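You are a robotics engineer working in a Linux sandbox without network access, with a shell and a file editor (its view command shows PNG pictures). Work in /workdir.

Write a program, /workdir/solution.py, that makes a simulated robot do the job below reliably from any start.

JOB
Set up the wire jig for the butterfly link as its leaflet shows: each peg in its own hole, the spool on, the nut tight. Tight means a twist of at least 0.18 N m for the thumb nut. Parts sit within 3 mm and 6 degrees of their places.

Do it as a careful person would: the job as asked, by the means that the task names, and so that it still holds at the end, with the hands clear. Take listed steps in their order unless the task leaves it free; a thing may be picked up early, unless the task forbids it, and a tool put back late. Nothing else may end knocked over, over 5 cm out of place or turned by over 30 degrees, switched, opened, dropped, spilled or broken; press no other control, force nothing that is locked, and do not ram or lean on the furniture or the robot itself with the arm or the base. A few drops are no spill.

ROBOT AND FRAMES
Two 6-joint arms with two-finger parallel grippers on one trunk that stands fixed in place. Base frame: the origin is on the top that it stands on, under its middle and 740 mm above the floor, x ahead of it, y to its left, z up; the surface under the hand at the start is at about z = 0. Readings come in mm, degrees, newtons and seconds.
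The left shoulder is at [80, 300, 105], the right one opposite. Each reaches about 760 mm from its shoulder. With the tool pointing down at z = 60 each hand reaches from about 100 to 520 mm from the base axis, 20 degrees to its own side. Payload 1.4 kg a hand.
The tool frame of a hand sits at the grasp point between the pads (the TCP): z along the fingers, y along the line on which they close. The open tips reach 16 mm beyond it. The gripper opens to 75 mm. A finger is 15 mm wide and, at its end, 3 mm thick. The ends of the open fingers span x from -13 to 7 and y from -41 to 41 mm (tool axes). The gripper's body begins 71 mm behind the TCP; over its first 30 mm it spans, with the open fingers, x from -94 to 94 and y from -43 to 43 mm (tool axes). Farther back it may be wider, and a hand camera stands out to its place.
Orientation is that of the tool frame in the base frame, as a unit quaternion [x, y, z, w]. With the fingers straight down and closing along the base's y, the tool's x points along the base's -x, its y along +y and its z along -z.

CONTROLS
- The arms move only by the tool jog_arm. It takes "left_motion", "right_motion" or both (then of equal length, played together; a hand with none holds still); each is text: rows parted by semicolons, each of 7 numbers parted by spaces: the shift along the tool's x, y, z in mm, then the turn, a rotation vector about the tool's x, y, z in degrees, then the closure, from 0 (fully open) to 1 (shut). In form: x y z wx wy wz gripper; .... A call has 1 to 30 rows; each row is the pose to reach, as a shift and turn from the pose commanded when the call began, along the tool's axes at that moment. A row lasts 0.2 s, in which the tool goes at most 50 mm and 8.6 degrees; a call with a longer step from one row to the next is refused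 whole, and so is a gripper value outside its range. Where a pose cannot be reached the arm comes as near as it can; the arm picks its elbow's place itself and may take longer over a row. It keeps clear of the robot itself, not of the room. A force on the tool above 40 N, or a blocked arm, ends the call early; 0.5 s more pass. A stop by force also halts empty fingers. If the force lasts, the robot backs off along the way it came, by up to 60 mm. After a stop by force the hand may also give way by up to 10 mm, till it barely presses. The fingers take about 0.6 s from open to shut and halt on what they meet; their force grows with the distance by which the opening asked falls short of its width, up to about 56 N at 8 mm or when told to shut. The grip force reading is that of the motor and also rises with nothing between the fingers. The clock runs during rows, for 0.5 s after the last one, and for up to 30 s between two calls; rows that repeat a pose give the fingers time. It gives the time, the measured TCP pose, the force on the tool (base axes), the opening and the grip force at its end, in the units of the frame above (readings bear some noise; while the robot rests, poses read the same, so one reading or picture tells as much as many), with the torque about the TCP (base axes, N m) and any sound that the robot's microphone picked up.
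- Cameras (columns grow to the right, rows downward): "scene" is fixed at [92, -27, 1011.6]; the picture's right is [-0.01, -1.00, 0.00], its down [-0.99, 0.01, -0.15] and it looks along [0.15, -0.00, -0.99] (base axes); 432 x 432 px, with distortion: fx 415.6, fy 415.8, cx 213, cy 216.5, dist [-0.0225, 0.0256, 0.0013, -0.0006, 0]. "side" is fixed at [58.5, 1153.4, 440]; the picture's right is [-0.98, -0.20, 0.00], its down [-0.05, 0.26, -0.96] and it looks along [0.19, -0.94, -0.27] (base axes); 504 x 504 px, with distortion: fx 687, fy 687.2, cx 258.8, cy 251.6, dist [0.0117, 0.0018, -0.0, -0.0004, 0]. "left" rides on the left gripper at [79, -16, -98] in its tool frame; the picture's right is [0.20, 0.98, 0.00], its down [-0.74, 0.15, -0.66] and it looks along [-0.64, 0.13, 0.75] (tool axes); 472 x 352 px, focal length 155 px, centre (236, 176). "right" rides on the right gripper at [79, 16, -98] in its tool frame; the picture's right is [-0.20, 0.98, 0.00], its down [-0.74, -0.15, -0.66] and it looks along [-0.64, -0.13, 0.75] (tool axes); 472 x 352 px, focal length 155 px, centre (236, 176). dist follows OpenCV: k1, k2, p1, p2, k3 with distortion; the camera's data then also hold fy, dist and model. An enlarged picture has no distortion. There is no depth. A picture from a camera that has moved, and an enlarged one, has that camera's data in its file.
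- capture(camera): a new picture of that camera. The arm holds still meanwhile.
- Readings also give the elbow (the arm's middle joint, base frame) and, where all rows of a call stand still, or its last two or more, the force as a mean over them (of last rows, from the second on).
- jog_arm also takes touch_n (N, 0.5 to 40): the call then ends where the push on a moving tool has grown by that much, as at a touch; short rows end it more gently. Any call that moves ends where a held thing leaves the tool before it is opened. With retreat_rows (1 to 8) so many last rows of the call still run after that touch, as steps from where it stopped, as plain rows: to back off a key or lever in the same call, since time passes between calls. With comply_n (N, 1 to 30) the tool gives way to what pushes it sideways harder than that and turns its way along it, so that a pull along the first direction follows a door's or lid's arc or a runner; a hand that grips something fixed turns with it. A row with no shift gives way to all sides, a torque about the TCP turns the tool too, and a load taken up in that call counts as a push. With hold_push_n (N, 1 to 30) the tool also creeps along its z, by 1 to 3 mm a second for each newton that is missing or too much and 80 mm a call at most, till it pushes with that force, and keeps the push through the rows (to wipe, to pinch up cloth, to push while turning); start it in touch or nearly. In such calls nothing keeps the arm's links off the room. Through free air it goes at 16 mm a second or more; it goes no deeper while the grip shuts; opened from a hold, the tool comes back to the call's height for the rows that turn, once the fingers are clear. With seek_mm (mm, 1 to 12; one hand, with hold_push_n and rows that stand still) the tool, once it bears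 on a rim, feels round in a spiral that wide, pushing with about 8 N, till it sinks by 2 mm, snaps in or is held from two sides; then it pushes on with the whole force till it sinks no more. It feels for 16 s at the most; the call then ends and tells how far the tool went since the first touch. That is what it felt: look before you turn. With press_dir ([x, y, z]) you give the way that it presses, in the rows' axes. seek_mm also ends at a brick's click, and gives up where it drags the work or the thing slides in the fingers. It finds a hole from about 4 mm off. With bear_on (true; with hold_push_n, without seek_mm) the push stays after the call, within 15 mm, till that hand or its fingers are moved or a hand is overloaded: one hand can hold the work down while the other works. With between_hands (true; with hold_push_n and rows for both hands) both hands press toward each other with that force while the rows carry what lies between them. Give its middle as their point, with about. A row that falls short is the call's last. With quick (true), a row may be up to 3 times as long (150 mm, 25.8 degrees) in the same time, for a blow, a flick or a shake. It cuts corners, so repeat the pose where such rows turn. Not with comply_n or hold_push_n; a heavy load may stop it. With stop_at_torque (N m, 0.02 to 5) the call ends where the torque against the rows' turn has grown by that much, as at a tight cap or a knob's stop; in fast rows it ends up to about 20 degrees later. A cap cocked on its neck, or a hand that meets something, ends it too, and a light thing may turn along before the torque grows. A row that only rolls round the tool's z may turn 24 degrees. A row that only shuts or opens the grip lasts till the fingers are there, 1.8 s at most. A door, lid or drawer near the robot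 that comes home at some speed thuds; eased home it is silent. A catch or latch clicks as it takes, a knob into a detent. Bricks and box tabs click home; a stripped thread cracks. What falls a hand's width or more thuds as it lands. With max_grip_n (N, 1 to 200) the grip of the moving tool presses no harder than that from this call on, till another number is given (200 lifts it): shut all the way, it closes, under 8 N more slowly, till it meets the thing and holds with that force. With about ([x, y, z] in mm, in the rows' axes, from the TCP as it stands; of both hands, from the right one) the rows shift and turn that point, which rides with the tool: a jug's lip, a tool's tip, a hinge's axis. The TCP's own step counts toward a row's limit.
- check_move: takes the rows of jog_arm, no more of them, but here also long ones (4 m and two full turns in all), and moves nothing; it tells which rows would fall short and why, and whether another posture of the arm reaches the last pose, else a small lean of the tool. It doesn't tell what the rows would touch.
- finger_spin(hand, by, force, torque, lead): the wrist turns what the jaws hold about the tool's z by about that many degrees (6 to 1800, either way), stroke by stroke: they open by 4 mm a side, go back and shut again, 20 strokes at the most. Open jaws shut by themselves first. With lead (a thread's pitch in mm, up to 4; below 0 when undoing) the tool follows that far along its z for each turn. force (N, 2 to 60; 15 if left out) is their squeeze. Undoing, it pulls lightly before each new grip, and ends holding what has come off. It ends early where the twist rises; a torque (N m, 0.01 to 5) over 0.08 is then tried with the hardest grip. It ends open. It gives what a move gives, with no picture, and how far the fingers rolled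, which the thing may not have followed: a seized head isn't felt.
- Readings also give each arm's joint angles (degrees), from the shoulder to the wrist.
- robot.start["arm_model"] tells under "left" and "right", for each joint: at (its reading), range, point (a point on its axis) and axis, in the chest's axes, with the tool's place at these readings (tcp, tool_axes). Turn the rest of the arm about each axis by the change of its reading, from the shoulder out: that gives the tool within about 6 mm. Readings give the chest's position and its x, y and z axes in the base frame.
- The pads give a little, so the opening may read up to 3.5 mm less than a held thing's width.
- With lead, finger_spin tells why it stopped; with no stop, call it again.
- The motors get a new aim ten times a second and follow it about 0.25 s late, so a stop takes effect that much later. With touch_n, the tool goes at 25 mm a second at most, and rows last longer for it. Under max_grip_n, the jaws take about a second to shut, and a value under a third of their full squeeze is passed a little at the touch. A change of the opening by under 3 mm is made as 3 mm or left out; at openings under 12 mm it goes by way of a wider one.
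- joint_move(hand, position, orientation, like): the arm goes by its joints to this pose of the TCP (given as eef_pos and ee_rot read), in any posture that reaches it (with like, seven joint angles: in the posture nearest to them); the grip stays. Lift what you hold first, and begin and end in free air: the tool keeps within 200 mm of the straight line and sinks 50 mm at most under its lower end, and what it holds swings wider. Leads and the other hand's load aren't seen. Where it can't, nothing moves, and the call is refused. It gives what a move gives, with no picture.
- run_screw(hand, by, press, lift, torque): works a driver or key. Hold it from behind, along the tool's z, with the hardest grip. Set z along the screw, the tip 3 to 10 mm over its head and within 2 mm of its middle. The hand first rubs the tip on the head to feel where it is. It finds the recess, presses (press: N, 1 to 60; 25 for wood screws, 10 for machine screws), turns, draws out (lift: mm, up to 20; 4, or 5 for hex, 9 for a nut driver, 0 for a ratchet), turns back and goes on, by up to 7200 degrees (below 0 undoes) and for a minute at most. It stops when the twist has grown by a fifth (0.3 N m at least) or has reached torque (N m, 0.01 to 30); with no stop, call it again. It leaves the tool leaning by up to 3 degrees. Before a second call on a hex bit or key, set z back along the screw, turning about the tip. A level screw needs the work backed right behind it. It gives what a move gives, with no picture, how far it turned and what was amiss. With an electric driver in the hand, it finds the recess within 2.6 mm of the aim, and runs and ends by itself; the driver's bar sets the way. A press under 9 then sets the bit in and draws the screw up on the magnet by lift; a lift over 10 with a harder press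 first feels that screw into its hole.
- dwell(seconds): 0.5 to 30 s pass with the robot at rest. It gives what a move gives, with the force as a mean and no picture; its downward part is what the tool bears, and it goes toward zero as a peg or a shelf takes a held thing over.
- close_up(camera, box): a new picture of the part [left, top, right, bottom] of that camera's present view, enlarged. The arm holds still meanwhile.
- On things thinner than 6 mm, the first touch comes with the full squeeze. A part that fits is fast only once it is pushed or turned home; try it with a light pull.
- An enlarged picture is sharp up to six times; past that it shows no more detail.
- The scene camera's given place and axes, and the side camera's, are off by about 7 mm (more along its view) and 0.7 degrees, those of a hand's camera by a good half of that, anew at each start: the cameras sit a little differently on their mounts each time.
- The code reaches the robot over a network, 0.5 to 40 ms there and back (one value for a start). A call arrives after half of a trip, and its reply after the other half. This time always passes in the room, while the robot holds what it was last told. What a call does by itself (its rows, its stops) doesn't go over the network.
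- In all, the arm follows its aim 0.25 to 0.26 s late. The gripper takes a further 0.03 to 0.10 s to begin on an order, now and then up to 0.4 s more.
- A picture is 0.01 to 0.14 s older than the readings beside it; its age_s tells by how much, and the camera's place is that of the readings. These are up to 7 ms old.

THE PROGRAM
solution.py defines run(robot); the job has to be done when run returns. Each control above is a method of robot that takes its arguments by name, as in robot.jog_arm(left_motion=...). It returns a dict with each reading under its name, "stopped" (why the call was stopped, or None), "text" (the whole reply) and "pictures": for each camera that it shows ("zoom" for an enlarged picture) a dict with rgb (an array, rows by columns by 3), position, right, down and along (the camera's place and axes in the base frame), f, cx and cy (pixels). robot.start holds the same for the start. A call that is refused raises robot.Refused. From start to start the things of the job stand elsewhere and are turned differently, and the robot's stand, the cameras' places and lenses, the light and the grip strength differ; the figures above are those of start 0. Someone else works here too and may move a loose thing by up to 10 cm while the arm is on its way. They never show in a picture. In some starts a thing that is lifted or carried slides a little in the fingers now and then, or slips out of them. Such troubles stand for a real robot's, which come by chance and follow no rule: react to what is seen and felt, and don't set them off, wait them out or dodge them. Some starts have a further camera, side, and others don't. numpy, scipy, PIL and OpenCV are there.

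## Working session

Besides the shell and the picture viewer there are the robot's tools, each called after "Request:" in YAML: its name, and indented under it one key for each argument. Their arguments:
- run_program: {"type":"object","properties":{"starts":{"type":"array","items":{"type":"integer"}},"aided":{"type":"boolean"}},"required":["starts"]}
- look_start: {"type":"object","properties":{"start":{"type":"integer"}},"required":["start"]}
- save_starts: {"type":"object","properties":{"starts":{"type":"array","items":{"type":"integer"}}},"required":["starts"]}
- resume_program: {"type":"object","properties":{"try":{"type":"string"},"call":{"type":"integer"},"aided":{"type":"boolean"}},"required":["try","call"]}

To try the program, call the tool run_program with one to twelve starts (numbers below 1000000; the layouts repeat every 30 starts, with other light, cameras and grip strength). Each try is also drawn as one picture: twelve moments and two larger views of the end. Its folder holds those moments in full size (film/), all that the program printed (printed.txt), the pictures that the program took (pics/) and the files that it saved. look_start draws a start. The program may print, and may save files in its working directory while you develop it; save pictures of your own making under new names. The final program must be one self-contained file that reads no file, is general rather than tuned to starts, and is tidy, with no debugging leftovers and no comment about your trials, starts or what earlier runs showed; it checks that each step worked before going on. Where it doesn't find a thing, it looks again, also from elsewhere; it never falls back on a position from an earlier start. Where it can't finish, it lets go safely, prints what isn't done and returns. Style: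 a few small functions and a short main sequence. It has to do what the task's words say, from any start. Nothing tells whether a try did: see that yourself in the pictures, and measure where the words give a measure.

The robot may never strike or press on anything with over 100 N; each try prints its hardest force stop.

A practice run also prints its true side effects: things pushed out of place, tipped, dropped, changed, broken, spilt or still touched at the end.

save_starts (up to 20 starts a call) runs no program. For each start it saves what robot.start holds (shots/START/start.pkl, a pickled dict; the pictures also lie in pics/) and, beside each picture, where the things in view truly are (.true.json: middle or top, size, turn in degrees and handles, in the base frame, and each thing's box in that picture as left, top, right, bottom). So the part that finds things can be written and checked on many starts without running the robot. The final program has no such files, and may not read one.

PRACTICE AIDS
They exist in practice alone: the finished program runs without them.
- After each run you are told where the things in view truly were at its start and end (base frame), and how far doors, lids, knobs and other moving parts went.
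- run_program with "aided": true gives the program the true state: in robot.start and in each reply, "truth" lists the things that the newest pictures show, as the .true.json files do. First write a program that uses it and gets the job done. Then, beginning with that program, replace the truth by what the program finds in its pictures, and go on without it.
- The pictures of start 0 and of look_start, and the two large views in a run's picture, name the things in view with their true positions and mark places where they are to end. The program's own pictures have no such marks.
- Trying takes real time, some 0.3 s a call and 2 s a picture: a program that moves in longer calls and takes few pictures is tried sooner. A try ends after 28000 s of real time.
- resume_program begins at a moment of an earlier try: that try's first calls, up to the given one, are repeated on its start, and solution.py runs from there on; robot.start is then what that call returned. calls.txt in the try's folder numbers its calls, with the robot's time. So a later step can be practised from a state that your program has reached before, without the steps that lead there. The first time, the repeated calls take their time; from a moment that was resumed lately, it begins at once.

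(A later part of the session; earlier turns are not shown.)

```bash
cd /workdir && cat src/s6_grasp.py src/s7_act.py
```

```text
# ---------------------------------------------------------------- choosing how to hold a part

@dataclass
class Stance:
    """A way for an arm to have a part between its fingers."""
    cost: float
    arm: Arm = None
    hold: np.ndarray = None
    pose: np.ndarray = None
    opening: float = OPEN
    way: np.ndarray = None
    ready: np.ndarray = None


def cheapest(stances):
    return min(stances, key=lambda stance: stance.cost, default=Stance(np.inf))


def body_hold(kind, pitch):
    """The part in the tool frame, held by its body with the fingers pitched against its axis."""
    return Part(kind, shift([.5, 0, TIP - 4]) @ turn("y", pitch - 180))


def stem_hold(kind, pitch):
    """The part in the tool frame, held by its stem: from the side at a pitch of -90, from below at -180."""
    shape = SHAPES[kind]
    past_corner = [np.interp(pitch, [-180, -135, -90], [-6, 0, 3.5]), 0, shape.half + .22 * shape.stem]
    return Part(kind, shift([7, 0, TIP]) @ turn("y", pitch - 180) @ shift(past_corner))


def by_stem(hold):
    return (hold.centre - [0, 0, TIP - 4]) @ hold.axis > hold.shape.half + 2


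def width(hold):
    return 2 * (hold.shape.stem_radius if by_stem(hold) else hold.shape.radius)


def strain(arm, *postures):
    return sum(.12 * max(0, 14 - arm.slack(joints)) + .003 * abs(joints[5]) for joints in postures)


def stances(arm, part, hold, back=40.):
    """The ways in which the arm can hold the part so, coming from above, with a cost for tight places."""
    cell, hands = arm.cell, {width(hold) + play: hand_spheres(width(hold) + play, arm.side) for play in (13, 8)}
    for angle in range(0, 360, 15):
        pose = part.pose @ turn("z", angle) @ inv(hold.pose)
        if pose[2, 2] > -.6:
            continue
        way, options = unit(UP - pose[:3, 1] * pose[2, 1]), []
        for (opening, hand), rise in itertools.product(hands.items(), (0, 2, 4)[:1 if by_stem(hold) else 3]):
            gaps = room_distance(cell, apply(pose, hand[:, :3]) + rise * way, [part]) - hand[:, 3]
            options.append((.15 * np.exp(-gaps / 2.5).sum() + np.exp(2 - gaps.min()) + .1 * rise ** 2 - .1 * (opening - width(hold) - 13), opening, rise))
            if options[-1][0] < .5 or gaps.min() < -8:
                break
        cost, opening, rise = min(options)
        pose = shift(rise * way) @ pose
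        joints = arm.solve(pose) if cost < 30 else None
        ready = None if joints is None else arm.solve(shift(back * way) @ pose, joints)
        if ready is not None:
            room = min(clearance(arm, ready, hands[opening], [part]) - 3, clearance(arm, joints, hands[opening][-1:]))
            sight = part.centre + unit(apply(pose, arm.lens[:3, 3]) - part.centre) * np.arange(20, 90, 10)[:, None]
            blocked = max(0, 9 - room_distance(cell, sight, [part]).min())
            yield Stance(cost + strain(arm, joints, ready) + .2 * blocked + np.exp(1 - room / 3) + 4 * abs(pose[2, 1]),
                         arm, Part(part.kind, inv(pose) @ part.pose), pose, opening, way, ready)


def entry_height(seat):
    """How far above its seat a part begins to enter the hole or to pass over the stud."""
    shape = seat.shape
    return STUD_TOP - seat.centre[2] + shape.half + shape.stem if shape.bore else shape.stem


def seat_stance(arm, seat, hold):
    return cheapest(stances(arm, seat, hold, entry_height(seat) + (14 if seat.shape.bore else 28)))


def holds_for(part):
    """Holds that lead on, the best first: (cost, hold, whether the part can go straight to its seat)."""
    kind, pitches = part.kind, [0, 10, -10, 20, -20, 30, -30, 40]
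    holds = [(.06 * abs(pitch), body_hold(kind, pitch), True) for pitch in (pitches if kind != "nut" else [0])]
    if part.shape.stem and part.tilt > (130 if part.shape.bore else 75):
        holds += [(8 + .05 * abs(pitch + part.tilt), stem_hold(kind, pitch), False) for pitch in range(-90, -211, -15)]
    if part.shape.bore or part.tilt > 20:
        middles = [0 if part.tilt < 110 else 180] if part.shape.bore else [90, -90]
        holds += [(16 + .06 * abs(pitch), body_hold(kind, middle + pitch), False) for middle in middles for pitch in pitches]
    return sorted(holds, key=lambda hold: hold[0])


def plan_grasp(cell, parts, seat):
    """The part that is easiest to bring to the seat, and the stance in which to take it."""
    best, onward = (np.inf, None, None), {}
    options = [(*hold, part) for part in parts for hold in holds_for(part)]
    for (cost, hold, direct, part), arm in itertools.product(sorted(options, key=lambda option: option[0]), cell.arms):
        key = arm, hold.pose.tobytes()
        if direct and cost < best[0] and key not in onward:
            onward[key] = seat_stance(arm, seat, hold).cost
        cost += onward.get(key, np.inf) if direct else 0
        if cost < best[0]:
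            stance = cheapest(stances(arm, part, hold))
            best = min(best, (cost + stance.cost, part, stance), key=lambda option: option[0])
    if best[1] is None:
        raise Trouble(f"no way to take the {seat.kind}")
    note('plan', seat.kind, best[1].centre, round(best[1].tilt), best[2].arm.name, 'cost', best[0], best[2].cost, 'hold', best[2].hold.centre, best[2].hold.axis, 'open', best[2].opening, best[2].ready)  #dbg
    return best[1:]


def plan_rest(arm):
    """A free place on the board where the held part can be laid, if possible so that it can be taken better."""
    cell, held, around = arm.cell, arm.held, directions(30, 90)[-12:]
    places = np.array([[x, y, BOARD[1, 2]] for x in range(-215, 240, 15) for y in range(-70, 160, 15)], float)
    free = [place for place in places if room_distance(cell, place + 6 * UP + np.vstack([r * around for r in (0, 12, 24, 38)])).min() > 5]
    free = sorted(free, key=lambda place: norm(place) + abs(norm(place - arm.foot) - 330))[:40:4]
    upright, upside_down = ([UP], body_hold(held.kind, 0)), ([-UP], stem_hold(held.kind, -180))
    if not held.shape.stem:
        upside_down = [-UP], body_hold(held.kind, 180)
    for axes, next_hold in [(around, stem_hold(held.kind, -90))] * (not held.shape.bore) + [upright, upside_down]:
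        options = []
        for place, axis in itertools.product(free, axes):
            rest = resting(held.kind, axis, place + 100 * UP, -UP)
            stance = cheapest(stances(arm, rest, held, 30))
            if stance.cost < 20:
                again = cheapest(stance for other in cell.arms for stance in stances(other, rest, next_hold))
                options.append((stance.cost + again.cost, rest, stance))
                if options[-1][0] < 4:
                    break
        if options:
            return min(options, key=lambda option: option[0])[1:]
    raise Trouble(f"nowhere to lay the {held.kind}")


def plan_meeting(giver):
    """Postures in which the other arm can take, by its body, the part that the giver holds by its stem."""
    cell, taker = giver.cell, giver.cell.other(giver)
    hold = body_hold(giver.held.kind, 0)
    hold.pose = shift([0, 0, 1.5 * (hold.shape.bore > 0)]) @ hold.pose
    opening, best = width(hold) + 14, (Stance(np.inf), None, None)

    def postures(arm, held, place, hand):
        for angle in range(0, 360, 20):
            pose = place @ turn("z", angle) @ inv(held.pose)
            joints = arm.solve(pose, margin=8.) if pose[2, 2] < .35 else None
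            ready = None if joints is None else arm.solve(pose @ shift([0, 0, -45]), joints)
            if ready is not None and min(clearance(arm, posture, hand) for posture in (joints, ready)) > 20:
                centres, radii = arm.spheres(joints, hand[hand[:, 2] < -20])
                yield pose, joints, ready, (centres, radii)

    for (x, z), dip, swing in itertools.product(((290, 130), (240, 170), (330, 200)), (45, 25, 65, 5), (0, 25, -25)):
        centre = apply(cell.base, [x, 0, z])
        place = tool_pose(centre, heading_from(taker, centre) + swing * taker.side - 20 * taker.side, 90 - dip) @ turn("y", 180)
        gives = list(postures(giver, giver.held, place, hand_spheres(giver.opening, giver.side)))
        takes = postures(taker, hold, place, hand_spheres(opening + 25, taker.side)) if gives else []
        for (_, given, _, giver_spheres), (pose, joints, ready, spheres) in itertools.product(gives, takes):
            gap = gap_between(giver_spheres, spheres)
            cost = strain(giver, given) + strain(taker, joints, ready) + 5 * np.exp(-gap / 12)
            if gap > 8 and cost < best[0].cost:
                best = Stance(cost, taker, hold, pose, opening, -pose[:3, 2], ready), given, gap
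        if best[0].cost < 1.2:
            break
    if best[1] is None:
        raise Trouble("the hands cannot meet")
    note('meeting', best[0].cost, best[2], best[0].pose[:3, 3], best[0].way, best[0].ready, best[1])  #dbg
    return best[:2]


# ---------------------------------------------------------------- handling the parts

def sight_part(arm, part, radius, axes):
    """The part as the hand's camera shows it, within the radius of where it is expected."""
    view = look(arm.cell, arm, part.centre, part.shape.size + radius + 3)
    seen = locate(part, view, radius, axes, [min(radius, 12) / 2] * 3 + [6] * 3)
    seen = levelled(locate(seen, view, 3, axes_near(seen.axis), [3, 3, 3, 5, 5, 5]), view)
    raw = seen.centre[2]  #dbg
    seen = slid(seen, view.eye, part.centre) if arm.cell.other(arm).held else grounded(seen, view.eye)
    note('sight', part.kind, seen.centre, 'raw', raw, 'moved', seen.centre - part.centre, 'tilt', seen.tilt, 'turned', angle_between(seen.axis, part.axis), 'score', seen.score); shot(view, seen)  #dbg
    if seen.score < .85:
        raise Trouble(f"the {part.kind} is not where it was")
    return seen


def sight_held(arm, lifted=True):
    """Check that the part is in the fingers and see how it sits. Once lifted, it can only have slid down."""
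    held, down = arm.held, -arm.pose[2, :3]
    if not -5 < arm.opening - width(held) < 2:
        raise Trouble(f"the {held.kind} is not in the fingers")
    view = look_at_hand(arm, held.centre, held.shape.size + 10)
    axes = np.array([turn("y", angle)[:3, :3] @ unit(held.axis * [1, 0, 1]) for angle in range(-30, 31, 6)])
    seen = locate(held, view, 8, axes, [2, 2, 2, 3, 5, 3])
    raw = seen.centre  #dbg
    seen = slid(seen, view.eye, held.centre, np.eye(3) + np.outer(down, down) * (-.9 if lifted else 9))
    note('held', seen.centre, 'raw', raw, 'moved', seen.centre - held.centre, 'axis', seen.axis, 'turned', angle_between(seen.axis, held.axis), 'score', seen.score, 'open', arm.opening); shot(view, seen)  #dbg
    if seen.score < .5:
        raise Trouble(f"the {held.kind} sits badly in the fingers")
    arm.held = seen


def sight_jig(arm):
    """Correct the hand's pose by the holes that its camera shows."""
    view = look(arm.cell, arm, HOLES.mean(0), 62)
    before = view.pose
    holes = register(view, 8, (3, 1.2))
    if len(holes) == 0:
        raise Trouble("the jig's holes are not to be seen")
    was = arm.pose  #dbg
    arm.local = view.pose @ inv(before) @ arm.local
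    note('jig', len(holes), unscrew(inv(was) @ arm.pose))  #dbg


def close_on(stance, part):
    """Bring the fingers round the part, led by the camera, and shut them."""
    arm = stance.arm
    arm.grip(stance.opening)
    for back in (part.shape.half + 12, 0):
        arm.settle(shift(back * stance.way) @ aligned(stance.pose, stance.hold.pose, part.pose), within=1.5)
        part = sight_part(arm, part, 6, axes_near(part.axis))
        for _ in range(3):
            miss = part.centre + back * stance.way - apply(arm.pose, stance.hold.centre)
            if norm(miss) > 1:
                arm.nudge(.7 * miss)
    arm.held = Part(part.kind, inv(arm.pose) @ part.pose)
    note('closing', arm.held.centre - stance.hold.centre, arm.held.axis)  #dbg
    arm.held.pose[1, 3] = 0
    arm.grip(0, max_grip_n=40)
    sight_held(arm, lifted=False)


def pick(cell, parts, seat):
    """Take up the part that is easiest to bring to the seat; gives the arm that holds it."""
    for _ in range(4):
        part, stance = plan_grasp(cell, parts, seat)
        arm = stance.arm
        park(cell.other(arm))
        arm.grip(stance.opening + 12)
        travel(arm, stance.ready)
        room = min([40] + [part.apart(other) for other in cell.parts if other.kind == part.kind and other is not part])
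        seen = sight_part(arm, part, max(room / 2, 9), all_axes(part.kind))
        as_planned = angle_between(seen.axis, part.axis) < 10 and norm(seen.centre - part.centre) < (5 if stance.cost > 2 else 10)
        part.pose = seen.pose
        if as_planned:
            close_on(stance, seen)
            cell.parts.remove(part)
            arm.nudge(max(30, (entry_height(seat) + 12) * (part.apart(seat) < 12)) * UP)
            return arm
    raise Trouble(f"it is not clear how the {seat.kind} lies")


def let_go(arm, opening, away):
    arm.held = None
    arm.grip(opening)
    arm.nudge(away)


def lower(arm, goal, steer=False, stride=2.5):
    """Lower the held part's nose to the goal step by step. Gives False, easing off, if something bears it first."""
    free, lag = arm.force[2], 0.
    while (miss := goal - arm.load.nose)[2] < -1:
        step = np.r_[.6 * steer * miss[:2], np.clip(miss[2], -stride, -1.5)]
        arm.nudge(step)
        lag = max(0., lag + miss[2] - step[2] - (goal - arm.load.nose)[2])
        note('  down', arm.load.nose - goal, 'lag', lag, arm.force)  #dbg
        if lag > 5 or (lag > 1 and arm.force[2] - free > 6):
            arm.nudge(.7 * lag * UP)
            return False
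    return True


def lay_down(arm):
    rest, stance = plan_rest(arm)
    note('lay', rest.centre, rest.axis, stance.cost)  #dbg
    park(arm.cell.other(arm))
    travel(arm, stance.ready)
    arm.settle(shift(12 * UP) @ aligned(stance.pose, arm.held.pose, rest.pose), within=2)
    lower(arm, rest.nose - 6 * UP)
    note('laid', arm.load.centre - rest.centre)  #dbg
    let_go(arm, arm.opening + 12, 35 * stance.way)
    arm.cell.parts.append(rest)


def hand_over(giver):
    """Pass a part that is held by its stem to the other hand, which takes it by its body."""
    sight_held(giver)
    stance, joints = plan_meeting(giver)
    taker = stance.arm
    travel(giver, joints)
    sight_held(giver)
    taker.grip(stance.opening + 20)
    travel(taker, stance.ready)
    close_on(stance, sight_part(taker, giver.load, 20, axes_near(giver.load.axis)))
    let_go(giver, giver.opening + 14, -45 * giver.pose[:3, 2])
    park(giver)
    return taker


# ---------------------------------------------------------------- fitting the parts

def enter(arm, seat, stance):
    """Bring the held part's nose into its hole or over the stud, by sight and then by feel."""
    mouth = seat.nose + entry_height(seat) * UP
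    for _ in range(4):
        sight_held(arm)
        arm.settle(shift((entry_height(seat) + 11) * UP) @ aligned(stance.pose, arm.held.pose, seat.pose), within=1.5)
        sight_jig(arm)
        if lower(arm, mouth + 4 * UP, steer=True):
            sight_jig(arm)
            if lower(arm, mouth - 4 * UP + OFFSET, steer=True):
                return
        note('BLOCKED', arm.load.nose - mouth)  #dbg
        arm.jog([np.zeros(6)] * 3, hold_push_n=10, seek_mm=4, press_dir=(-arm.pose[2, :3]).round(3).tolist())
        note('seek', arm.load.nose - mouth, arm.force, arm.cell.state['text'].split('chest axes')[1][50:])  #dbg
        sight_held(arm)
        if arm.load.nose[2] < mouth[2] - 3:
            return
        arm.nudge(10 * UP)
    raise Trouble(f"the {seat.kind} does not go on")


def push_home(arm, seat):
    lower(arm, seat.nose + (10 if seat.kind == "nut" else 4) * UP, stride=6)
    lower(arm, seat.nose - 8 * UP)
    if seat.kind != "nut" and (arm.load.nose - seat.nose)[2] > 3.5:
        note('PRESS', arm.load.nose - seat.nose)  #dbg
        arm.jog([np.zeros(6)] * 12, hold_push_n=27, press_dir=(-arm.pose[2, :3]).round(3).tolist())
    note('home', arm.load.nose - seat.nose, arm.force)  #dbg


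def seat_gap(arm, seat):
    """How high the hand's camera shows the part above its seat."""
    sight_jig(arm)
    view = look(arm.cell, arm, seat.centre, seat.shape.size + 14)
    seen = slid(locate(seat, view, 10, axes_near(UP), [3] * 6), view.eye, seat.centre, np.diag([1, 1, 0]))
    note('SEATED', seat.kind, seen.centre - seat.centre, seen.tilt, seen.score); shot(view, seen)  #dbg
    if seen.score < .85 or seen.tilt > 5 or seen.apart(seat) > 2 or (seen.centre - seat.centre)[2] < -2.5:
        raise Trouble(f"the {seat.kind} is not in its place")
    return (seen.centre - seat.centre)[2]


def hover(cell, seat):
    """Bring an empty hand over the seat; gives its stance there."""
    seat.fitted, cell.parts = True, [part for part in cell.parts if part.fitted or part.apart(seat) > 12]
    stance = cheapest(seat_stance(arm, seat, body_hold(seat.kind, 0)) for arm in cell.arms)
    if stance.arm is None:
        raise Trouble(f"the {seat.kind}'s place is out of reach")
    park(cell.other(stance.arm))
    stance.arm.grip(stance.opening)
    travel(stance.arm, stance.ready)
    return stance


def stroke_span(stance, seat):
    """From and to which turn, from the stance, the hand can go round the nut."""
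    arm, span = stance.arm, []
    hand = hand_spheres(stance.opening, arm.side)
    for sign in (-1, 1):
        angle, joints = 0, stance.ready
        while abs(angle) < 150:
            joints = arm.solve(turned(stance.pose, seat.centre, angle + 10 * sign), joints, margin=6.)
            if joints is None or clearance(arm, joints, hand[hand[:, 2] < -20]) < 12:
                break
            angle += 10 * sign
        span.append(angle)
    first = max(span[0], min(-85, span[1] - 170))
    return first, min(span[1], first + 170)


def run_down(stance, seat, gap):
    """Spin the nut lightly, stroke by stroke, till it resists; gives the twist that the free strokes took."""
    arm, (first, last), drags = stance.arm, stroke_span(stance, seat), []
    start = turned(stance.pose, seat.centre, first)
    arm.grip(stance.opening)
    arm.move(shift(25 * UP) @ start)
    arm.settle(start, within=1.5)
    nut = Part("nut", shift(gap * UP) @ seat.pose)
    view = look(arm.cell, arm, nut.centre, nut.shape.size + 10)
    nut = slid(locate(nut, view, 5, [UP], [3] * 6), view.eye, nut.centre, np.diag(UP))
    note('nut', first, last, nut.centre - seat.centre, nut.score); shot(view, nut)  #dbg
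    start = shift((nut.centre - seat.centre) * [1, 1, 0]) @ start
    for _ in range(int((gap + 3) / PITCH * 360 / max(last - first, 30))):
        arm.move(start)
        arm.grip(0, max_grip_n=15)
        if abs(arm.opening - width(stance.hold)) > 5:
            raise Trouble("the nut is not between the fingers")
        resists = arm.roll(nut.centre, last - first, stop_at_torque=.15)
        note('  stroke', arm.pose[:3, 3] - seat.centre, arm.force, arm.twist, arm.opening, resists)  #dbg
        drags += [] if resists else [arm.twist]
        arm.grip(stance.opening)
        if resists:
            break
        arm.roll(nut.centre, first - last)
    return drags


def tighten(cell, seat):
    """Run the nut down to the collar and twist it until it is tight."""
    stance, drags = hover(cell, seat), []
    arm, gap = stance.arm, seat_gap(stance.arm, seat)
    for _ in range(4):
        drags += run_down(stance, seat, gap)
        arm.nudge(25 * UP)
        arm.move(shift(25 * UP) @ stance.pose)
        gap = seat_gap(arm, seat)
        if gap < 2:
            arm.settle(stance.pose, within=1)
            arm.grip(0, max_grip_n=200)
            twists, wanted = [0], NUT_TWIST + np.clip(np.median(drags or [.1]), 0, .25)
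            while min(twists[-2:]) < wanted and twists[-1] < wanted + .2 and len(twists) < 35:
                arm.roll(seat.centre, 1.5)
                twists.append(arm.twist)
            note('TWISTS', wanted, twists)  #dbg
            let_go(arm, stance.opening, 30 * UP)
            if twists[-1] >= wanted:
                return
    raise Trouble("the nut does not come tight")


def fit(cell, seat):
    """Bring a part to the seat. Gives False if it has only been laid down to be taken anew."""
    if not cell.loose(seat.kind):
        search(cell, seat.kind)
    parts = cell.loose(seat.kind)
    arm = pick(cell, [part for part in parts if box_distance(part.centre * [1, 1, 0], PLATE) <= 0] or parts, seat)
    if by_stem(arm.held):
        arm = hand_over(arm)
    stance = seat_stance(arm, seat, arm.held)
    if stance.cost > 25 or (seat.kind == "nut" and arm.held.tilt < 165):
        lay_down(arm)
        return False
    travel(arm, stance.ready)
    enter(arm, seat, stance)
    push_home(arm, seat)
    let_go(arm, stance.opening, 30 * stance.way)
    if seat_gap(arm, seat) > (11 if seat.kind == "nut" else 2):
        raise Trouble(f"the {seat.kind} is not down")
    return True


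def recover(cell):
    """Get both hands empty and clear, and look anew."""
    for arm in sorted(cell.arms, key=lambda arm: bool(arm.held and by_stem(arm.held))):
        if arm.held and arm.opening > 2 and not cell.other(arm).held and room_distance(cell, apply(arm.load.pose, arm.held.shape.surface())).min() > 4:
            lay_down(arm)
        arm.held = None
        if clearance(arm, arm.joints, loaded_hand(arm)) < 20:
            let_go(arm, arm.opening + 12, 35 * UP)
        elif cell.other(arm).held and norm((arm.pose - cell.other(arm).pose)[:3, 3]) < 80:
            let_go(arm, arm.opening + 12, -35 * arm.pose[:3, 2])
    look_around(cell)


def persist(cell, step, seat):
    """Try a step again after each trouble, some times."""
    for _ in range(10):
        try:
            if step(cell, seat) is not False:
                return
        except Trouble as trouble:
            print(f"{seat.kind}: {trouble}")
            note('TROUBLE', trouble)  #dbg
            recover(cell)
    raise Trouble(f"the {seat.kind} could not be fitted")


def seats():
    """Where the parts belong, in the leaflet's order."""
    places = [(kind, HOLES[7 * row + col]) for kind, holes in PATTERN.items() for row, col in holes]
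    places += [("spool", STUD), ("collar", STUD + 30 * UP), ("nut", STUD + 44 * UP)]
    return [Part(kind, shift(place + SHAPES[kind].half * UP), fitted=True) for kind, place in places]


OFFSET = np.zeros(3)  #dbg
def run(robot):
    cell = Cell(robot)
    find_jig(cell)
    for arm in cell.arms:
        park(arm)
    calibrate(cell)
    look_around(cell)
    for seat in seats():
        persist(cell, fit, seat)
        cell.parts.append(seat)
    persist(cell, tighten, seat)
    for arm in cell.arms:
        park(arm)
    note('DONE')  #dbg
```

```bash
cd /workdir && cat my/build.sh my/devlog.py my/sum.sh my/n.sh my/off.py my/mk.py my/e3.py; ls my runs | head -100
```

```text
#!/bin/bash
cd /workdir; cat src/s*.py "$@" my/devlog.py > solution.py; python3 -m py_compile solution.py
import pickle, time, traceback
np.set_printoptions(precision=2, suppress=True, linewidth=200)
class Rec:
    def __init__(s, robot):
        s._r = robot; s.start = robot.start; s.Refused = robot.Refused; s.log = []; s.notes = []
    def __getattr__(s, name):
        def f(**k):
            try: r = getattr(s._r, name)(**k)
            except s.Refused as e:
                s.log.append((name, k, str(e))); raise
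            s.log.append((name, k, r)); return r
        return f
    def save(s):
        pickle.dump((s.start, s.notes), open('head.pkl', 'wb'))
        for i in range(0, len(s.log), 60): pickle.dump(s.log[i:i+60], open(f'log{i//60:03d}.pkl', 'wb'))
        open('notes.txt', 'w').write('\n'.join(f'{i} {n}' for i, n in s.notes) + '\n')
def note(*a):
    REC.notes.append((len(REC.log), ' '.join(f'{x:.2f}' if isinstance(x, float) else str(x) for x in a)))
def truth(cell):
    tr = cell.robot.start['truth']; return tr if isinstance(tr, list) else tr['things']
def kind_of(name):
    for k in SHAPES:
        if k in name and 'cone' not in name: return k
_run = run
def run(robot):
    global REC
    REC = Rec(robot)
    try: _run(REC)
    except Exception:
        note(traceback.format_exc()); print(traceback.format_exc()[-100:])
    REC.save()
SHOTS = []
def shot(v, p):
    out = 200; c = v.pixels(p.centre); r = (p.shape.size + 8) * v.f / ((p.centre - v.eye) @ v.pose[:3, 2]); n = max(int(2 * r), 4)
    im = cv2.resize(cv2.getRectSubPix(v.rgb.astype(np.uint8)[..., ::-1].copy(), (n, n), (float(c[0]), float(c[1]))), (out, out), interpolation=cv2.INTER_AREA)
    im = (255 * (im / 255.) ** .75).astype(np.uint8)
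    pts, px, _, w = outline(p, v)
    for u, ww in zip(px, w * v.shows(pts)):
        if ww > .2: cv2.circle(im, tuple(np.round(((u - c) * out / n + out / 2 - .5) * 16).astype(int).tolist()), 4, (0, 255, 0) if ww > .9 else (255, 0, 255), -1, cv2.LINE_AA, 4)
    cv2.putText(im, f'{len(REC.log)} {p.score:.2f}', (2, 12), 0, .45, (255, 255, 0)); SHOTS.append(im)
_save = Rec.save
def save(s):
    _save(s)
    for k in range(0, len(SHOTS), 48):
        ims = SHOTS[k:k + 48]; ims += [ims[0] * 0] * (-len(ims) % 8)
        cv2.imwrite(f'shots{k // 48}.jpg', np.vstack([np.hstack(ims[i:i + 8]) for i in range(0, len(ims), 8)]))
Rec.save = save
def freeze(cell):
    P = lambda p: None if p is None else (p.kind, p.pose.copy(), p.score, p.fitted)
    return dict(cell={k: copy.deepcopy(v) for k, v in vars(cell).items() if k not in ('robot', 'state', 'parts', 'arms')}, parts=[P(p) for p in cell.parts],
                arms=[({k: copy.deepcopy(v) for k, v in vars(a).items() if k not in ('cell', 'held')}, P(a.held)) for a in cell.arms])
def thaw(robot, run, call):
    live = robot.start
    robot.start = pickle.load(open(f'/workdir/runs/{run}/head.pkl', 'rb'))[0]
    d = pickle.load(open(f'/workdir/runs/{run}/points.pkl', 'rb'))[call]
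    cell = Cell(robot); cell.state = live if 'left_eef_pos' in live else robot.dwell(seconds=.5)
    vars(cell).update(d['cell']); cell.parts = [Part(*p) for p in d['parts']]
    for a, (v, h) in zip(cell.arms, d['arms']): vars(a).update(v); a.held = h and Part(*h)
    return cell
POINTS = {}
_call = Cell.call
def call(self, control, **arguments):
    POINTS[len(REC.log)] = freeze(self)
    return _call(self, control, **arguments)
Cell.call = call
_save2 = Rec.save
def save(s):
    _save2(s); pickle.dump(POINTS, open('points.pkl', 'wb'))
Rec.save = save
#!/bin/bash
# summary of runs: sum.sh 015
for d in /workdir/runs/$1*; do echo "== $(basename $d) $(grep -c SEATED $d/notes.txt) seated"; grep -E "TROUBLE|BLOCKED|seek|PRESS|TWISTS|DONE|Trouble|Error|meeting|lay |laid" $d/notes.txt | grep -v "raise " | cut -c1-${2:-170}; done
#!/bin/bash
# notes of a run between two calls: n.sh 015_start0 170 212
awk -v a=$2 -v b=$3 '$1>=a && $1<=b' /workdir/runs/$1/notes.txt | grep -vE "${4:-zzzz}" | sed -E 's/ +/ /g; s/\[ /[/g' | cut -c1-190
# offline helpers: exec this to get the program's namespace + log loading + replay
import glob,pickle,sys,os,time,json
sys.path.insert(0,'/workdir/my')
from sheet import sheet
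exec(compile(''.join(open(f).read() for f in sorted(glob.glob('/workdir/src/s*.py'))),'/workdir/solution.py','exec'))
np.set_printoptions(precision=2, suppress=True, linewidth=200)
def note(*a): print(*a)
def load(run):
    d=glob.glob(f'/workdir/runs/{run}')[-1];st,notes=pickle.load(open(d+'/head.pkl','rb'))
    return st,[x for f in sorted(glob.glob(d+'/log[0-9]*.pkl')) for x in pickle.load(open(f,'rb'))],notes
def kind_of(name):
    for k in SHAPES:
        if k in name and 'cone' not in name: return k
class Replay:
    class Refused(Exception): pass
    def __init__(s,run): s.start,s.log,s.notes=load(run);s.i=0
    def __getattr__(s,name):
        def f(**k):
            n,kk,r=s.log[s.i];s.i+=1
            assert n==name,(s.i,n,name)
            if isinstance(r,str): raise s.Refused(r)
            return r
        return f
DSS=[1,3,4,9,10,12,13,14,16,17,30]
def ds(s):
    D=pickle.load(open(f'/workdir/my/ds_{s}.pkl','rb'))
    for v in D['fing']+D['tiles']+D['sights']+[t[k] for t in D['th'] for k in('scene','hand') if t[k]]: v.rgb=v.rgb.astype(np.float32)
    return D
def bgr(v): return np.clip(v.rgb,0,255).astype(np.uint8)[...,::-1].copy()
def crop(im,c,h,out=None):
    r=cv2.getRectSubPix(im,(int(2*h),int(2*h)),(float(c[0]),float(c[1])))
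    return cv2.resize(r,(out,out),interpolation=cv2.INTER_CUBIC) if out else r
def label(im,s): cv2.putText(im,s,(2,12),0,.4,(255,0,255));return im
def draw(v,p,out=128,rad=30,txt='',least=.2):
    c=v.pixels(p.centre);r=rad*v.f/((p.centre-v.eye)@v.pose[:3,2]);im=crop(bgr(v),c,r,out);k=out/int(2*r)
    pts,px,n,w=outline(p,v);w=w*v.shows(pts)
    for u,ww in zip(px,w):
        if ww>least: cv2.circle(im,tuple(np.round(((u-c)*k+out/2-.5)*16).astype(int)),4,(0,255,0) if ww>.9 else (255,0,255),-1,cv2.LINE_AA,4)
    return label(im,txt)
def shot(*a): pass
def mkview(e):
    import types
    v=View(e['pic'],e['pose']);v.arm=types.SimpleNamespace(lens=e['lens'],opening=e['opening']);v.opening=e['opening'];return v
def grid(ims,n,f):
    ims=ims+[ims[0]*0]*(-len(ims)%n);cv2.imwrite(f,np.vstack([np.hstack(ims[i:i+n]) for i in range(0,len(ims),n)]))
def at(rb,pts,i):
    """cell just before call i (1-based)"""
    cell=Cell(rb);cell.state=([rb.start]+[x[2] for x in rb.log[:i-1] if 'left_eef_pos' in x[2]])[-1];d=pts[i-1]
    vars(cell).update(d['cell']);cell.parts=[Part(*p) for p in d['parts']]
    for a,(v,h) in zip(cell.arms,d['arms']): vars(a).update(v);a.held=h and Part(*h)
    return cell
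def view_at(rb,pts,i):
    cell=at(rb,pts,i);nm,k,r=rb.log[i-1];pic=r['pictures']['zoom']
    if k['camera']=='scene': return cell,View(pic,cell.scene_pose)
    a=cell.arms[k['camera']=='right'];return cell,View(pic,a.local@a.corrected(camera_pose(pic)@inv(a.mount),a.joints)@a.lens,a)
def opened(run):
    d=glob.glob(f'/workdir/runs/{run}')[-1];return Replay(run),pickle.load(open(d+'/points.pkl','rb'))
# collect in-hand and jig views of runs into a dataset
exec(open('/workdir/my/off.py').read())
import types
held=[];jig=[]
for d in sorted(glob.glob(f'runs/{sys.argv[1]}*')):
    rb=Replay(d[5:]);pts=pickle.load(open(d+'/points.pkl','rb'));prev=''
    for i,n in rb.notes:
        w=n.split()[0]
        isj=(w=='jig' and 'moved' not in n) or ('TROUBLE' in n and 'holes are not' in n)
        if w=='held' or isj:
            nm,k,r=rb.log[i-1];side=k['camera'];v,h=pts[i-1]['arms'][side=='right']
            cell=Cell(rb);cell.state=[x[2] for x in rb.log[:i] if 'left_eef_pos' in x[2]][-1];vars(cell).update(pts[i-1]['cell']);a=cell.arms[side=='right'];vars(a).update(v)
            pic=r['pictures']['zoom']
            if isj: jig.append(dict(run=d[9:],i=i,pic=pic,pose=a.local@a.corrected(camera_pose(pic)@inv(a.mount),a.joints)@a.lens,lens=a.lens,opening=a.opening,held=h,parts=pts[i-1]['parts']))
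            else: held.append(dict(run=d[9:],i=i,pic=pic,lens=a.lens,opening=a.opening,held=h,first=prev=='closing',pose=a.lens))
        prev=w
pickle.dump(held,open(f'/tmp/held{sys.argv[1]}.pkl','wb'));pickle.dump(jig,open(f'/tmp/jig{sys.argv[1]}.pkl','wb'));print(len(held),len(jig))
def turned(pose, centre, angle):
    """The pose turned clockwise about the upright through the centre."""
    return shift(centre) @ turn("z", -angle) @ shift(-centre) @ pose

def roll(arm, centre, angle, pace=7.5, **options):
    joints, steps = arm.joints, []
    for part_way in np.linspace(0, angle, int(np.ceil(abs(angle) / pace)) + 1)[1:]:
        joints = arm.solve(inv(arm.local) @ turned(arm.pose, centre, part_way), joints)
        steps.append(unscrew(inv(arm.reading) @ arm.chain(joints)[0]))
    return arm.jog(steps + steps[-1:] * 2, **options)

def run(robot):
    cell = thaw(robot, '013_start0', 276); arm = cell.arms[0]; seat = seats()[-1]
    lower(arm, seat.nose, steer=False, stride=2)
    note('borne', arm.load.nose - seat.nose)
    def st(tag, r): note(tag, f"t={r['time']:.0f}", 'tcp', arm.pose[:3, 3] - seat.centre, 'j6', arm.joints[5], 'F', arm.force, 'M', r['left_moment'], 'open', arm.opening, r['left_gripper_force'], r['stopped'])
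    st('first', roll(arm, arm.load.centre, 80, stop_at_torque=.2))
    hold = body_hold('nut', 0); arm.held = None
    grip = aligned(turned(arm.pose, seat.centre, -160), hold.pose, seat.pose)
    for k in range(18):
        arm.grip(38)
        roll(arm, seat.centre, arm.joints[5])
        sight_jig(arm)
        view = look(arm.cell, arm, seat.centre, seat.shape.size + 15)
        seen = slid(locate(seat, view, 12, axes_near(UP), [3, 3, 3, 3, 3, 3]), view.eye, seat.centre, np.diag([1, 1, 0]))
        note('nut', seen.centre - seat.centre, seen.tilt, seen.score); shot(view, seen)
        roll(arm, seat.centre, -80)
        view = look(arm.cell, arm, seat.centre, seat.shape.size + 15)
        seen = slid(locate(seat, view, 12, axes_near(UP), [3, 3, 3, 3, 3, 3]), view.eye, seen.centre, np.diag(UP))
        note('nut', seen.centre - seat.centre, seen.tilt, seen.score); shot(view, seen)
        arm.settle(aligned(grip, hold.pose, shift(seen.centre - UP)), 1)
        st('shut', arm.grip(0, max_grip_n=15))
        r = roll(arm, seen.centre, 160, stop_at_torque=.15)
        st('stroke', r)
        if r['stopped']: break
    st('dwell', cell.call('dwell', seconds=.5))
    st('hard', arm.grip(0, max_grip_n=200))
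    for k in range(25):
        r = roll(arm, seen.centre, 2); st('tight', r)
        if abs(r['left_moment'][2]) > .4: break
    st('open', arm.grip(38))
my:
a.jpg
a.png
b.png
base.py
build.sh
cal.py
cal_006_start0.pkl
cal_006_start13.pkl
cal_006_start7.pkl
devlog.py
ds.py
ds_1.pkl
ds_10.pkl
ds_12.pkl
ds_13.pkl
ds_14.pkl
ds_16.pkl
ds_17.pkl
ds_3.pkl
ds_30.pkl
ds_4.pkl
ds_9.pkl
e1.py
e2.py
e3.py
e4.py
e5.py
jigdim.py
mk.py
mont.py
mont0.png
mont1.png
n.sh
notes.py
off.py
parts_1.pkl
parts_10.pkl
parts_12.pkl
parts_13.pkl
parts_14.pkl
parts_16.pkl
parts_17.pkl
parts_3.pkl
parts_30.pkl
parts_4.pkl
parts_9.pkl
plot.py
sheet.py
src_v1
sum.sh
t.py
t2.py
t3.py
t4.py
t5.py
t6.py
tab.py

runs:
002_start1
003_start0
004_start0
005_start0
005_start6
006_start0
006_start13
006_start7
007_start0
008_start13
008_start4
009_start13
009_start4
010_start1
010_start10
010_start12
010_start14
010_start16
010_start17
010_start3
010_start30
010_start5
010_start9
011_start0
011_start7
012_start0
013_start0
013_start7
014_start0
015_start0
015_start1
015_start2
015_start3
015_start5
015_start6
015_start7
015_start9
```

```bash
cd /workdir && cp -r src my/src_v2 && df -h . | tail -1 && du -sh runs && ls /tmp/*.pkl; cat my/t4.py; echo ----; cat my/t5.py; echo ----; cat my/t6.py; echo
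```

```text
/dev/vda        252G  4.5G   77G   6% /
2.5G	runs
/tmp/R.pkl
/tmp/held015.pkl
/tmp/jig015.pkl
import re,glob,sys,numpy as np
for d in sorted(glob.glob(f'runs/{sys.argv[1]}*')):
    prev='';kind='';n=0
    for l in open(d+'/notes.txt'):
        w=l.split()
        if len(w)<2: continue
        if w[1]=='plan': kind=w[2]
        if w[1]=='held':
            v=[float(x) for x in re.findall(r'-?\d+\.?\d*',l)];n+=1
            mv=np.array(v[7:10]);t=v[13]
            if np.linalg.norm(mv)>(2.5 if prev=='closing' else .8) or t>2.5 or v[14]<.7: print(d[9:],w[0],kind,prev,'at',v[1:4],'mv',mv,'turn',t,'sc',v[14])
        prev=w[1]
    print(d,n)
----
exec(open('/workdir/my/off.py').read())
H=pickle.load(open('/tmp/held015.pkl','rb'));ims=[]
want={('start0',128),('start0',257),('start1',76),('start2',113),('start7',201),('start2',244),('start2',248),('start6',691),('start3',639),('start9',365)}
for e in H:
    if e['first']: p0=Part(*e['held'])
    if (e['run'],e['i']) in want:
        v=mkview(e);res=[]
        for ang in range(-42,43,6):
            ax=turn('y',ang)[:3,:3]@unit(p0.axis*[1,0,1]);p=locate(p0,v,8,[ax],[2,2,2,1,1,1]);q=refine(p,v,[.01]*6);res.append((p,q.score))
        print(e['run'],e['i'],' '.join(f'{p.score*100:3.0f}' for p,s in res));print('          ',' '.join(f'{s*100:3.0f}' for p,s in res))
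        v.rgb=255*(v.rgb/255)**.65
        ims+=[draw(v,res[7][0],320,26,f"{e['run']} {e['i']}",least=9),draw(v,res[7][0],320,26)]
grid(ims[0:10:2]+ims[1:10:2]+ims[10::2]+ims[11::2],5,'my/a.jpg')
----
exec(open('/workdir/my/off.py').read())
for d in sorted(glob.glob('runs/015*')):
    rb,pts=opened(d[5:]);out=[]
    for i,n in rb.notes:
        if n.startswith('SEATED') and float(n.split()[-1])>1:
            cell,v=view_at(rb,pts,i);k=sum(p.fitted for p in cell.parts)
            if k>9: continue
            seat=seats()[k];s=locate(seat,v,10,axes_near(UP),[3]*6);s2=levelled(s,v)
            out.append(f"{seat.kind[0]}{v.arm.name[0]} {(s2.centre-seat.centre)[2]:.1f}")
    print(d[9:],' '.join(out))
```

```bash
cd /workdir && my/sum.sh 015 150
```

```text
== 015_start0 14 seated
128 TROUBLE the right arm cannot reach there
128 lay [100. 110.  30.] [0. 0. 1.] 0.66
139 laid [-2.27 -1.09 -3.19]
207 PRESS [-0.65 -0.37  5.99]
212 TROUBLE the blue is not in its place
268 BLOCKED [-1.37  0.77 -1.1 ]
269 seek [-1.05  0.98 -2.06] [-0.7  -1.55 10.  ] 0.0, 1.0]]
284 BLOCKED [-0.43  0.38 -0.84]
285 seek [ 0.06  0.09 -2.09] [ 2.19  0.15 12.2 ] 0.0, 1.0]]
334 meeting 0.56 82.71 [ 69.66  33.33 201.54] [-1.   -0.03  0.09] [ 15.88  -5.51 127.85  -9.73  14.7  -19.29] [ 19.87   4.91 148.11 -68.74  33.6  101.
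366 BLOCKED [ 0.26 -0.02  8.48]
367 seek [-1.2  -0.95  2.35] [ 3.51  1.44 10.8 ] 0.0, 1.0]]
381 BLOCKED [-0.94 -0.51  3.17]
382 seek [-0.9  -0.63  3.02] [ 2.14 -0.55  9.9 ] 0.0, 1.0]]
402 PRESS [-1.34 -0.36  5.46]
404 TROUBLE stopped in row 1 (left hand): the force on the tool passed its limit at 40 N (the readings are from after the stop); the commanded pose is
494 meeting 0.93 37.62 [ 76.94  -9.19 138.42] [-0.65 -0.27  0.71] [ 30.12 -10.38 119.14  37.15  62.3   68.1 ] [ 25.54   9.18 112.11  49.84  43.06  97.
573 BLOCKED [-0.76 -0.46 -1.7 ]
574 TROUBLE stopped in row 3 (left hand): it sank and bears again, or is held from two sides; the commanded pose is now the measured one
661 meeting 0.28 83.16 [ 70.32  33.13 201.54] [-1.   -0.03  0.09] [ 15.88  -5.51 127.85  -9.73  14.7  -19.29] [ 20.7   -2.15 144.02 -65.66  20.82   8.
699 BLOCKED [2.41 1.27 6.94]
700 seek [ -1.11  -0.8  -10.02] [2.12 1.25 8.3 ] 0.0, 1.0]]
727 TROUBLE stopped in row 11 (right hand): the held thing left the tool; the commanded pose is now the measured one
768 meeting 0.99 41.12 [ 76.76  -9.23 138.31] [-0.65 -0.27  0.71] [ 29.51 -12.5  122.99  35.7   61.99  87.54] [ 25.48   9.14 112.48  49.55  42.92  98.
798 TROUBLE the jig's holes are not to be seen
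798 lay [-155.   50.   30.] [0. 0. 1.] 0.05
811 laid [ 0.98 -1.08 -2.41]
892 lay [-155.   50.   20.] [1. 0. 0.] 1.23
904 laid [-0.38  0.74 -3.59]
925 TROUBLE the red is not in the fingers
961 lay [-155.   50.   20.] [1. 0. 0.] 0.88
971 laid [-0.23 -1.28 -0.12]
993 meeting 0.93 37.23 [ 93.37  -7.78 138.42] [ 0.69 -0.16  0.71] [ 29.83 -13.66 121.44  34.31  58.68  64.4 ] [ 25.31  11.88 109.92  52.53  45.08 102.
1259 TWISTS 0.31 [0, 0.18, 0.29, 0.29, 0.32, 0.34]
1262 DONE
== 015_start1 13 seated
205 BLOCKED [0.83 1.23 2.52]
206 seek [1.9  1.15 1.24] [ 1.54  0.72 10.4 ] 0.0, 1.0]]
274 TROUBLE the yellow is not where it was
307 TROUBLE stopped in row 1 (left hand): the held thing left the tool; the commanded pose is now the measured one
347 TROUBLE stopped in row 3 (left hand): the force on the tool passed its limit at 44 N (the readings are from after the stop); the commanded pose is
391 meeting 1.01 39.63 [  6.18  -6.35 138.31] [ 0.66 -0.25  0.71] [ 29.46 -15.04 125.03  33.17  58.93  84.46] [ 27.23   7.25 113.99  46.36  46.26 102.
466 BLOCKED [-0.18  0.53 -2.78]
467 TROUBLE stopped in row 3 (right hand): it sank and bears again, or is held from two sides; the commanded pose is now the measured one
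540 lay [ 70. 110.  20.] [0.87 0.5  0.  ] 0.96
554 laid [-0.58  1.66 -1.3 ]
571 meeting 0.97 35.97 [-10.5   -5.08 138.42] [-0.69 -0.16  0.71] [ 31.41 -13.45 120.63  33.79  61.73  66.43] [ 25.82   7.77 113.91  47.76  43.95 101.
853 TWISTS 0.33 [0, 0.16, 0.21, 0.28, 0.29, 0.23, 0.17, 0.2, 0.08, 0.03, 0.0, -0.07, -0.05, 0.01, 0.09, 0.2, 0.29, 0.29, 0.33, 0.39]
856 DONE
== 015_start2 14 seated
202 TROUBLE the blue is not where it was
265 PRESS [1.12 0.58 5.69]
270 TROUBLE the blue is not in its place
315 meeting 0.96 37.46 [ 10.65 -28.78 138.55] [-0.47 -0.53  0.71] [ 46.61 -23.92 126.68  28.38  87.61  76.41] [ 26.79   8.68 114.18  41.36  45.41  92.
414 TROUBLE stopped in row 2 (right hand): the force on the tool passed its limit at 47 N (the readings are from after the stop); the commanded pose i
447 TROUBLE stopped in row 2 (right hand): the force on the tool passed its limit at 48 N (the readings are from after the stop); the commanded pose i
488 meeting 1.05 38.98 [ 10.56 -28.84 138.42] [-0.47 -0.53  0.71] [ 46.53 -26.43 130.46  27.2   87.61  96.35] [ 26.74   8.91 114.4   41.07  44.96  92.
673 TROUBLE the jig's holes are not to be seen
917 TWISTS 0.33 [0, 0.22, 0.19, 0.25, 0.29, 0.29, 0.33, 0.32, 0.41, 0.41]
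920 DONE
== 015_start3 13 seated
391 BLOCKED [ 0.31 -0.42 -2.15]
392 seek [ 1.2  -0.85 -2.97] [-0.33 -3.52  6.8 ] 0.0, 1.0]]
501 TROUBLE the jig's holes are not to be seen
501 lay [-155.   -70.    14.5] [0. 0. 1.] 2.50
511 laid [ 0.44  1.15 -0.61]
555 TROUBLE the jig's holes are not to be seen
640 lay [ 40.  110.   19.5] [0. 0. 1.] 0.33
653 laid [-1.78  1.14 -3.73]
796 TWISTS 0.30 [0, 0.09, 0.32, 0.34]
800 DONE
== 015_start5 3 seated
196 TROUBLE no way to take the blue
229 TROUBLE no way to take the blue
260 TROUBLE no way to take the blue
290 TROUBLE no way to take the blue
320 TROUBLE no way to take the blue
350 TROUBLE no way to take the blue
380 TROUBLE no way to take the blue
410 TROUBLE no way to take the blue
441 TROUBLE no way to take the blue
472 TROUBLE no way to take the blue
<run_path>.Trouble: the blue could not be fitted
== 015_start6 15 seated
139 PRESS [-0.23  0.28  5.58]
144 TROUBLE the blue is not in its place
204 PRESS [ 0.44 -1.27  6.17]
209 TROUBLE the blue is not in its place
254 meeting 0.95 36.03 [ 77.36   1.7  138.42] [-0.69 -0.14  0.71] [ 29.97 -12.73 120.81  34.81  59.42  65.83] [ 25.57  12.14 108.58  54.23  45.52  98.
314 meeting 0.93 36.71 [ 77.36   1.7  138.42] [-0.69 -0.14  0.71] [ 29.97 -12.73 120.81  34.81  59.42  65.83] [ 25.4   12.24 108.65  54.12  45.28  97.
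386 TROUBLE stopped in row 3 (left hand): the force on the tool passed its limit at 41 N (the readings are from after the stop); the commanded pose is
386 lay [-65. 110.  17.] [-0.87  0.5   0.  ] 0.82
400 laid [ 0.78  0.76 -3.62]
440 meeting 0.91 37.66 [ 93.79  -0.21 138.42] [ 0.64 -0.3   0.71] [ 29.66 -10.76 119.92  36.7   61.13  64.75] [ 25.65  10.28 110.73  51.47  43.87  98.
464 TROUBLE stopped in row 1 (right hand): the held thing left the tool; the commanded pose is now the measured one
509 meeting 0.90 37.98 [ 93.79  -0.22 138.42] [ 0.64 -0.3   0.71] [ 29.66 -10.76 119.92  36.7   61.13  64.75] [ 25.48  10.45 110.97  51.13  43.51  97.
707 BLOCKED [-0.17  0.24  1.04]
708 seek [-0.47 -0.39  0.45] [ 0.96 -0.4   5.1 ] 0]]
715 TROUBLE the jig's holes are not to be seen
715 lay [100. 110.  30.] [0. 0. 1.] 0.11
729 laid [ 1.41 -1.18  2.12]
773 meeting 0.95 35.53 [ 93.87  -0.11 138.42] [ 0.64 -0.3   0.71] [ 29.66 -10.76 119.92  36.7   61.13  64.75] [ 25.38  10.5  111.28  50.78  43.04  97.
867 TROUBLE the collar is not where it was
1059 TWISTS 0.31 [0, 0.22, 0.22, 0.19, 0.09, 0.03, -0.01, -0.05, -0.09, 0.15, 0.17, 0.25, 0.28, 0.34, 0.36]
1062 DONE
== 015_start7 13 seated
217 BLOCKED [0.01 0.35 2.44]
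218 seek [-0.35  0.65  2.23] [1.32 0.46 6.9 ] 0.0, 1.0]]
632 TWISTS 0.31 [0, 0.09, 0.1, 0.0, 0.02, 0.12, 0.23, 0.24, 0.25, 0.29, 0.35, 0.34]
635 DONE
== 015_start9 14 seated
178 PRESS [-0.66 -1.23  6.74]
183 TROUBLE the blue is not in its place
222 meeting 1.16 33.51 [150.46  -2.83 138.55] [ 0.68 -0.2   0.71] [ 32.9  -12.63 117.88  34.48  61.62  47.  ] [ 26.76   5.67 116.37  43.63  44.72 106.
241 lay [100. 110.  30.] [0. 0. 1.] 0.96
252 laid [-0.55 -0.51 -0.72]
260 TROUBLE the blue is not where it was
347 meeting 1.01 36.18 [133.85  -2.64 138.42] [-0.68 -0.18  0.71] [ 30.86 -13.32 120.95  33.21  59.84  66.67] [ 27.46   5.25 116.04  44.38  46.74 104.
466 PRESS [0.56 0.36 5.79]
530 lay [100. 110.  20.] [0.87 0.5  0.  ] 1.58
539 laid [-1.43  2.19 -0.22]
559 meeting 1.07 36.79 [133.85  -2.64 138.42] [-0.68 -0.18  0.71] [ 30.86 -13.32 120.95  33.21  59.84  66.67] [ 27.25   5.22 116.45  43.61  45.17 104.
649 TROUBLE no way to take the collar
848 TWISTS 0.31 [0, 0.16, 0.26, 0.26, 0.21, 0.19, 0.12, 0.03, 0.05, -0.02, -0.05, -0.12, -0.07, 0.07, 0.03, 0.18, 0.3, 0.33, 0.33]
851 DONE
```

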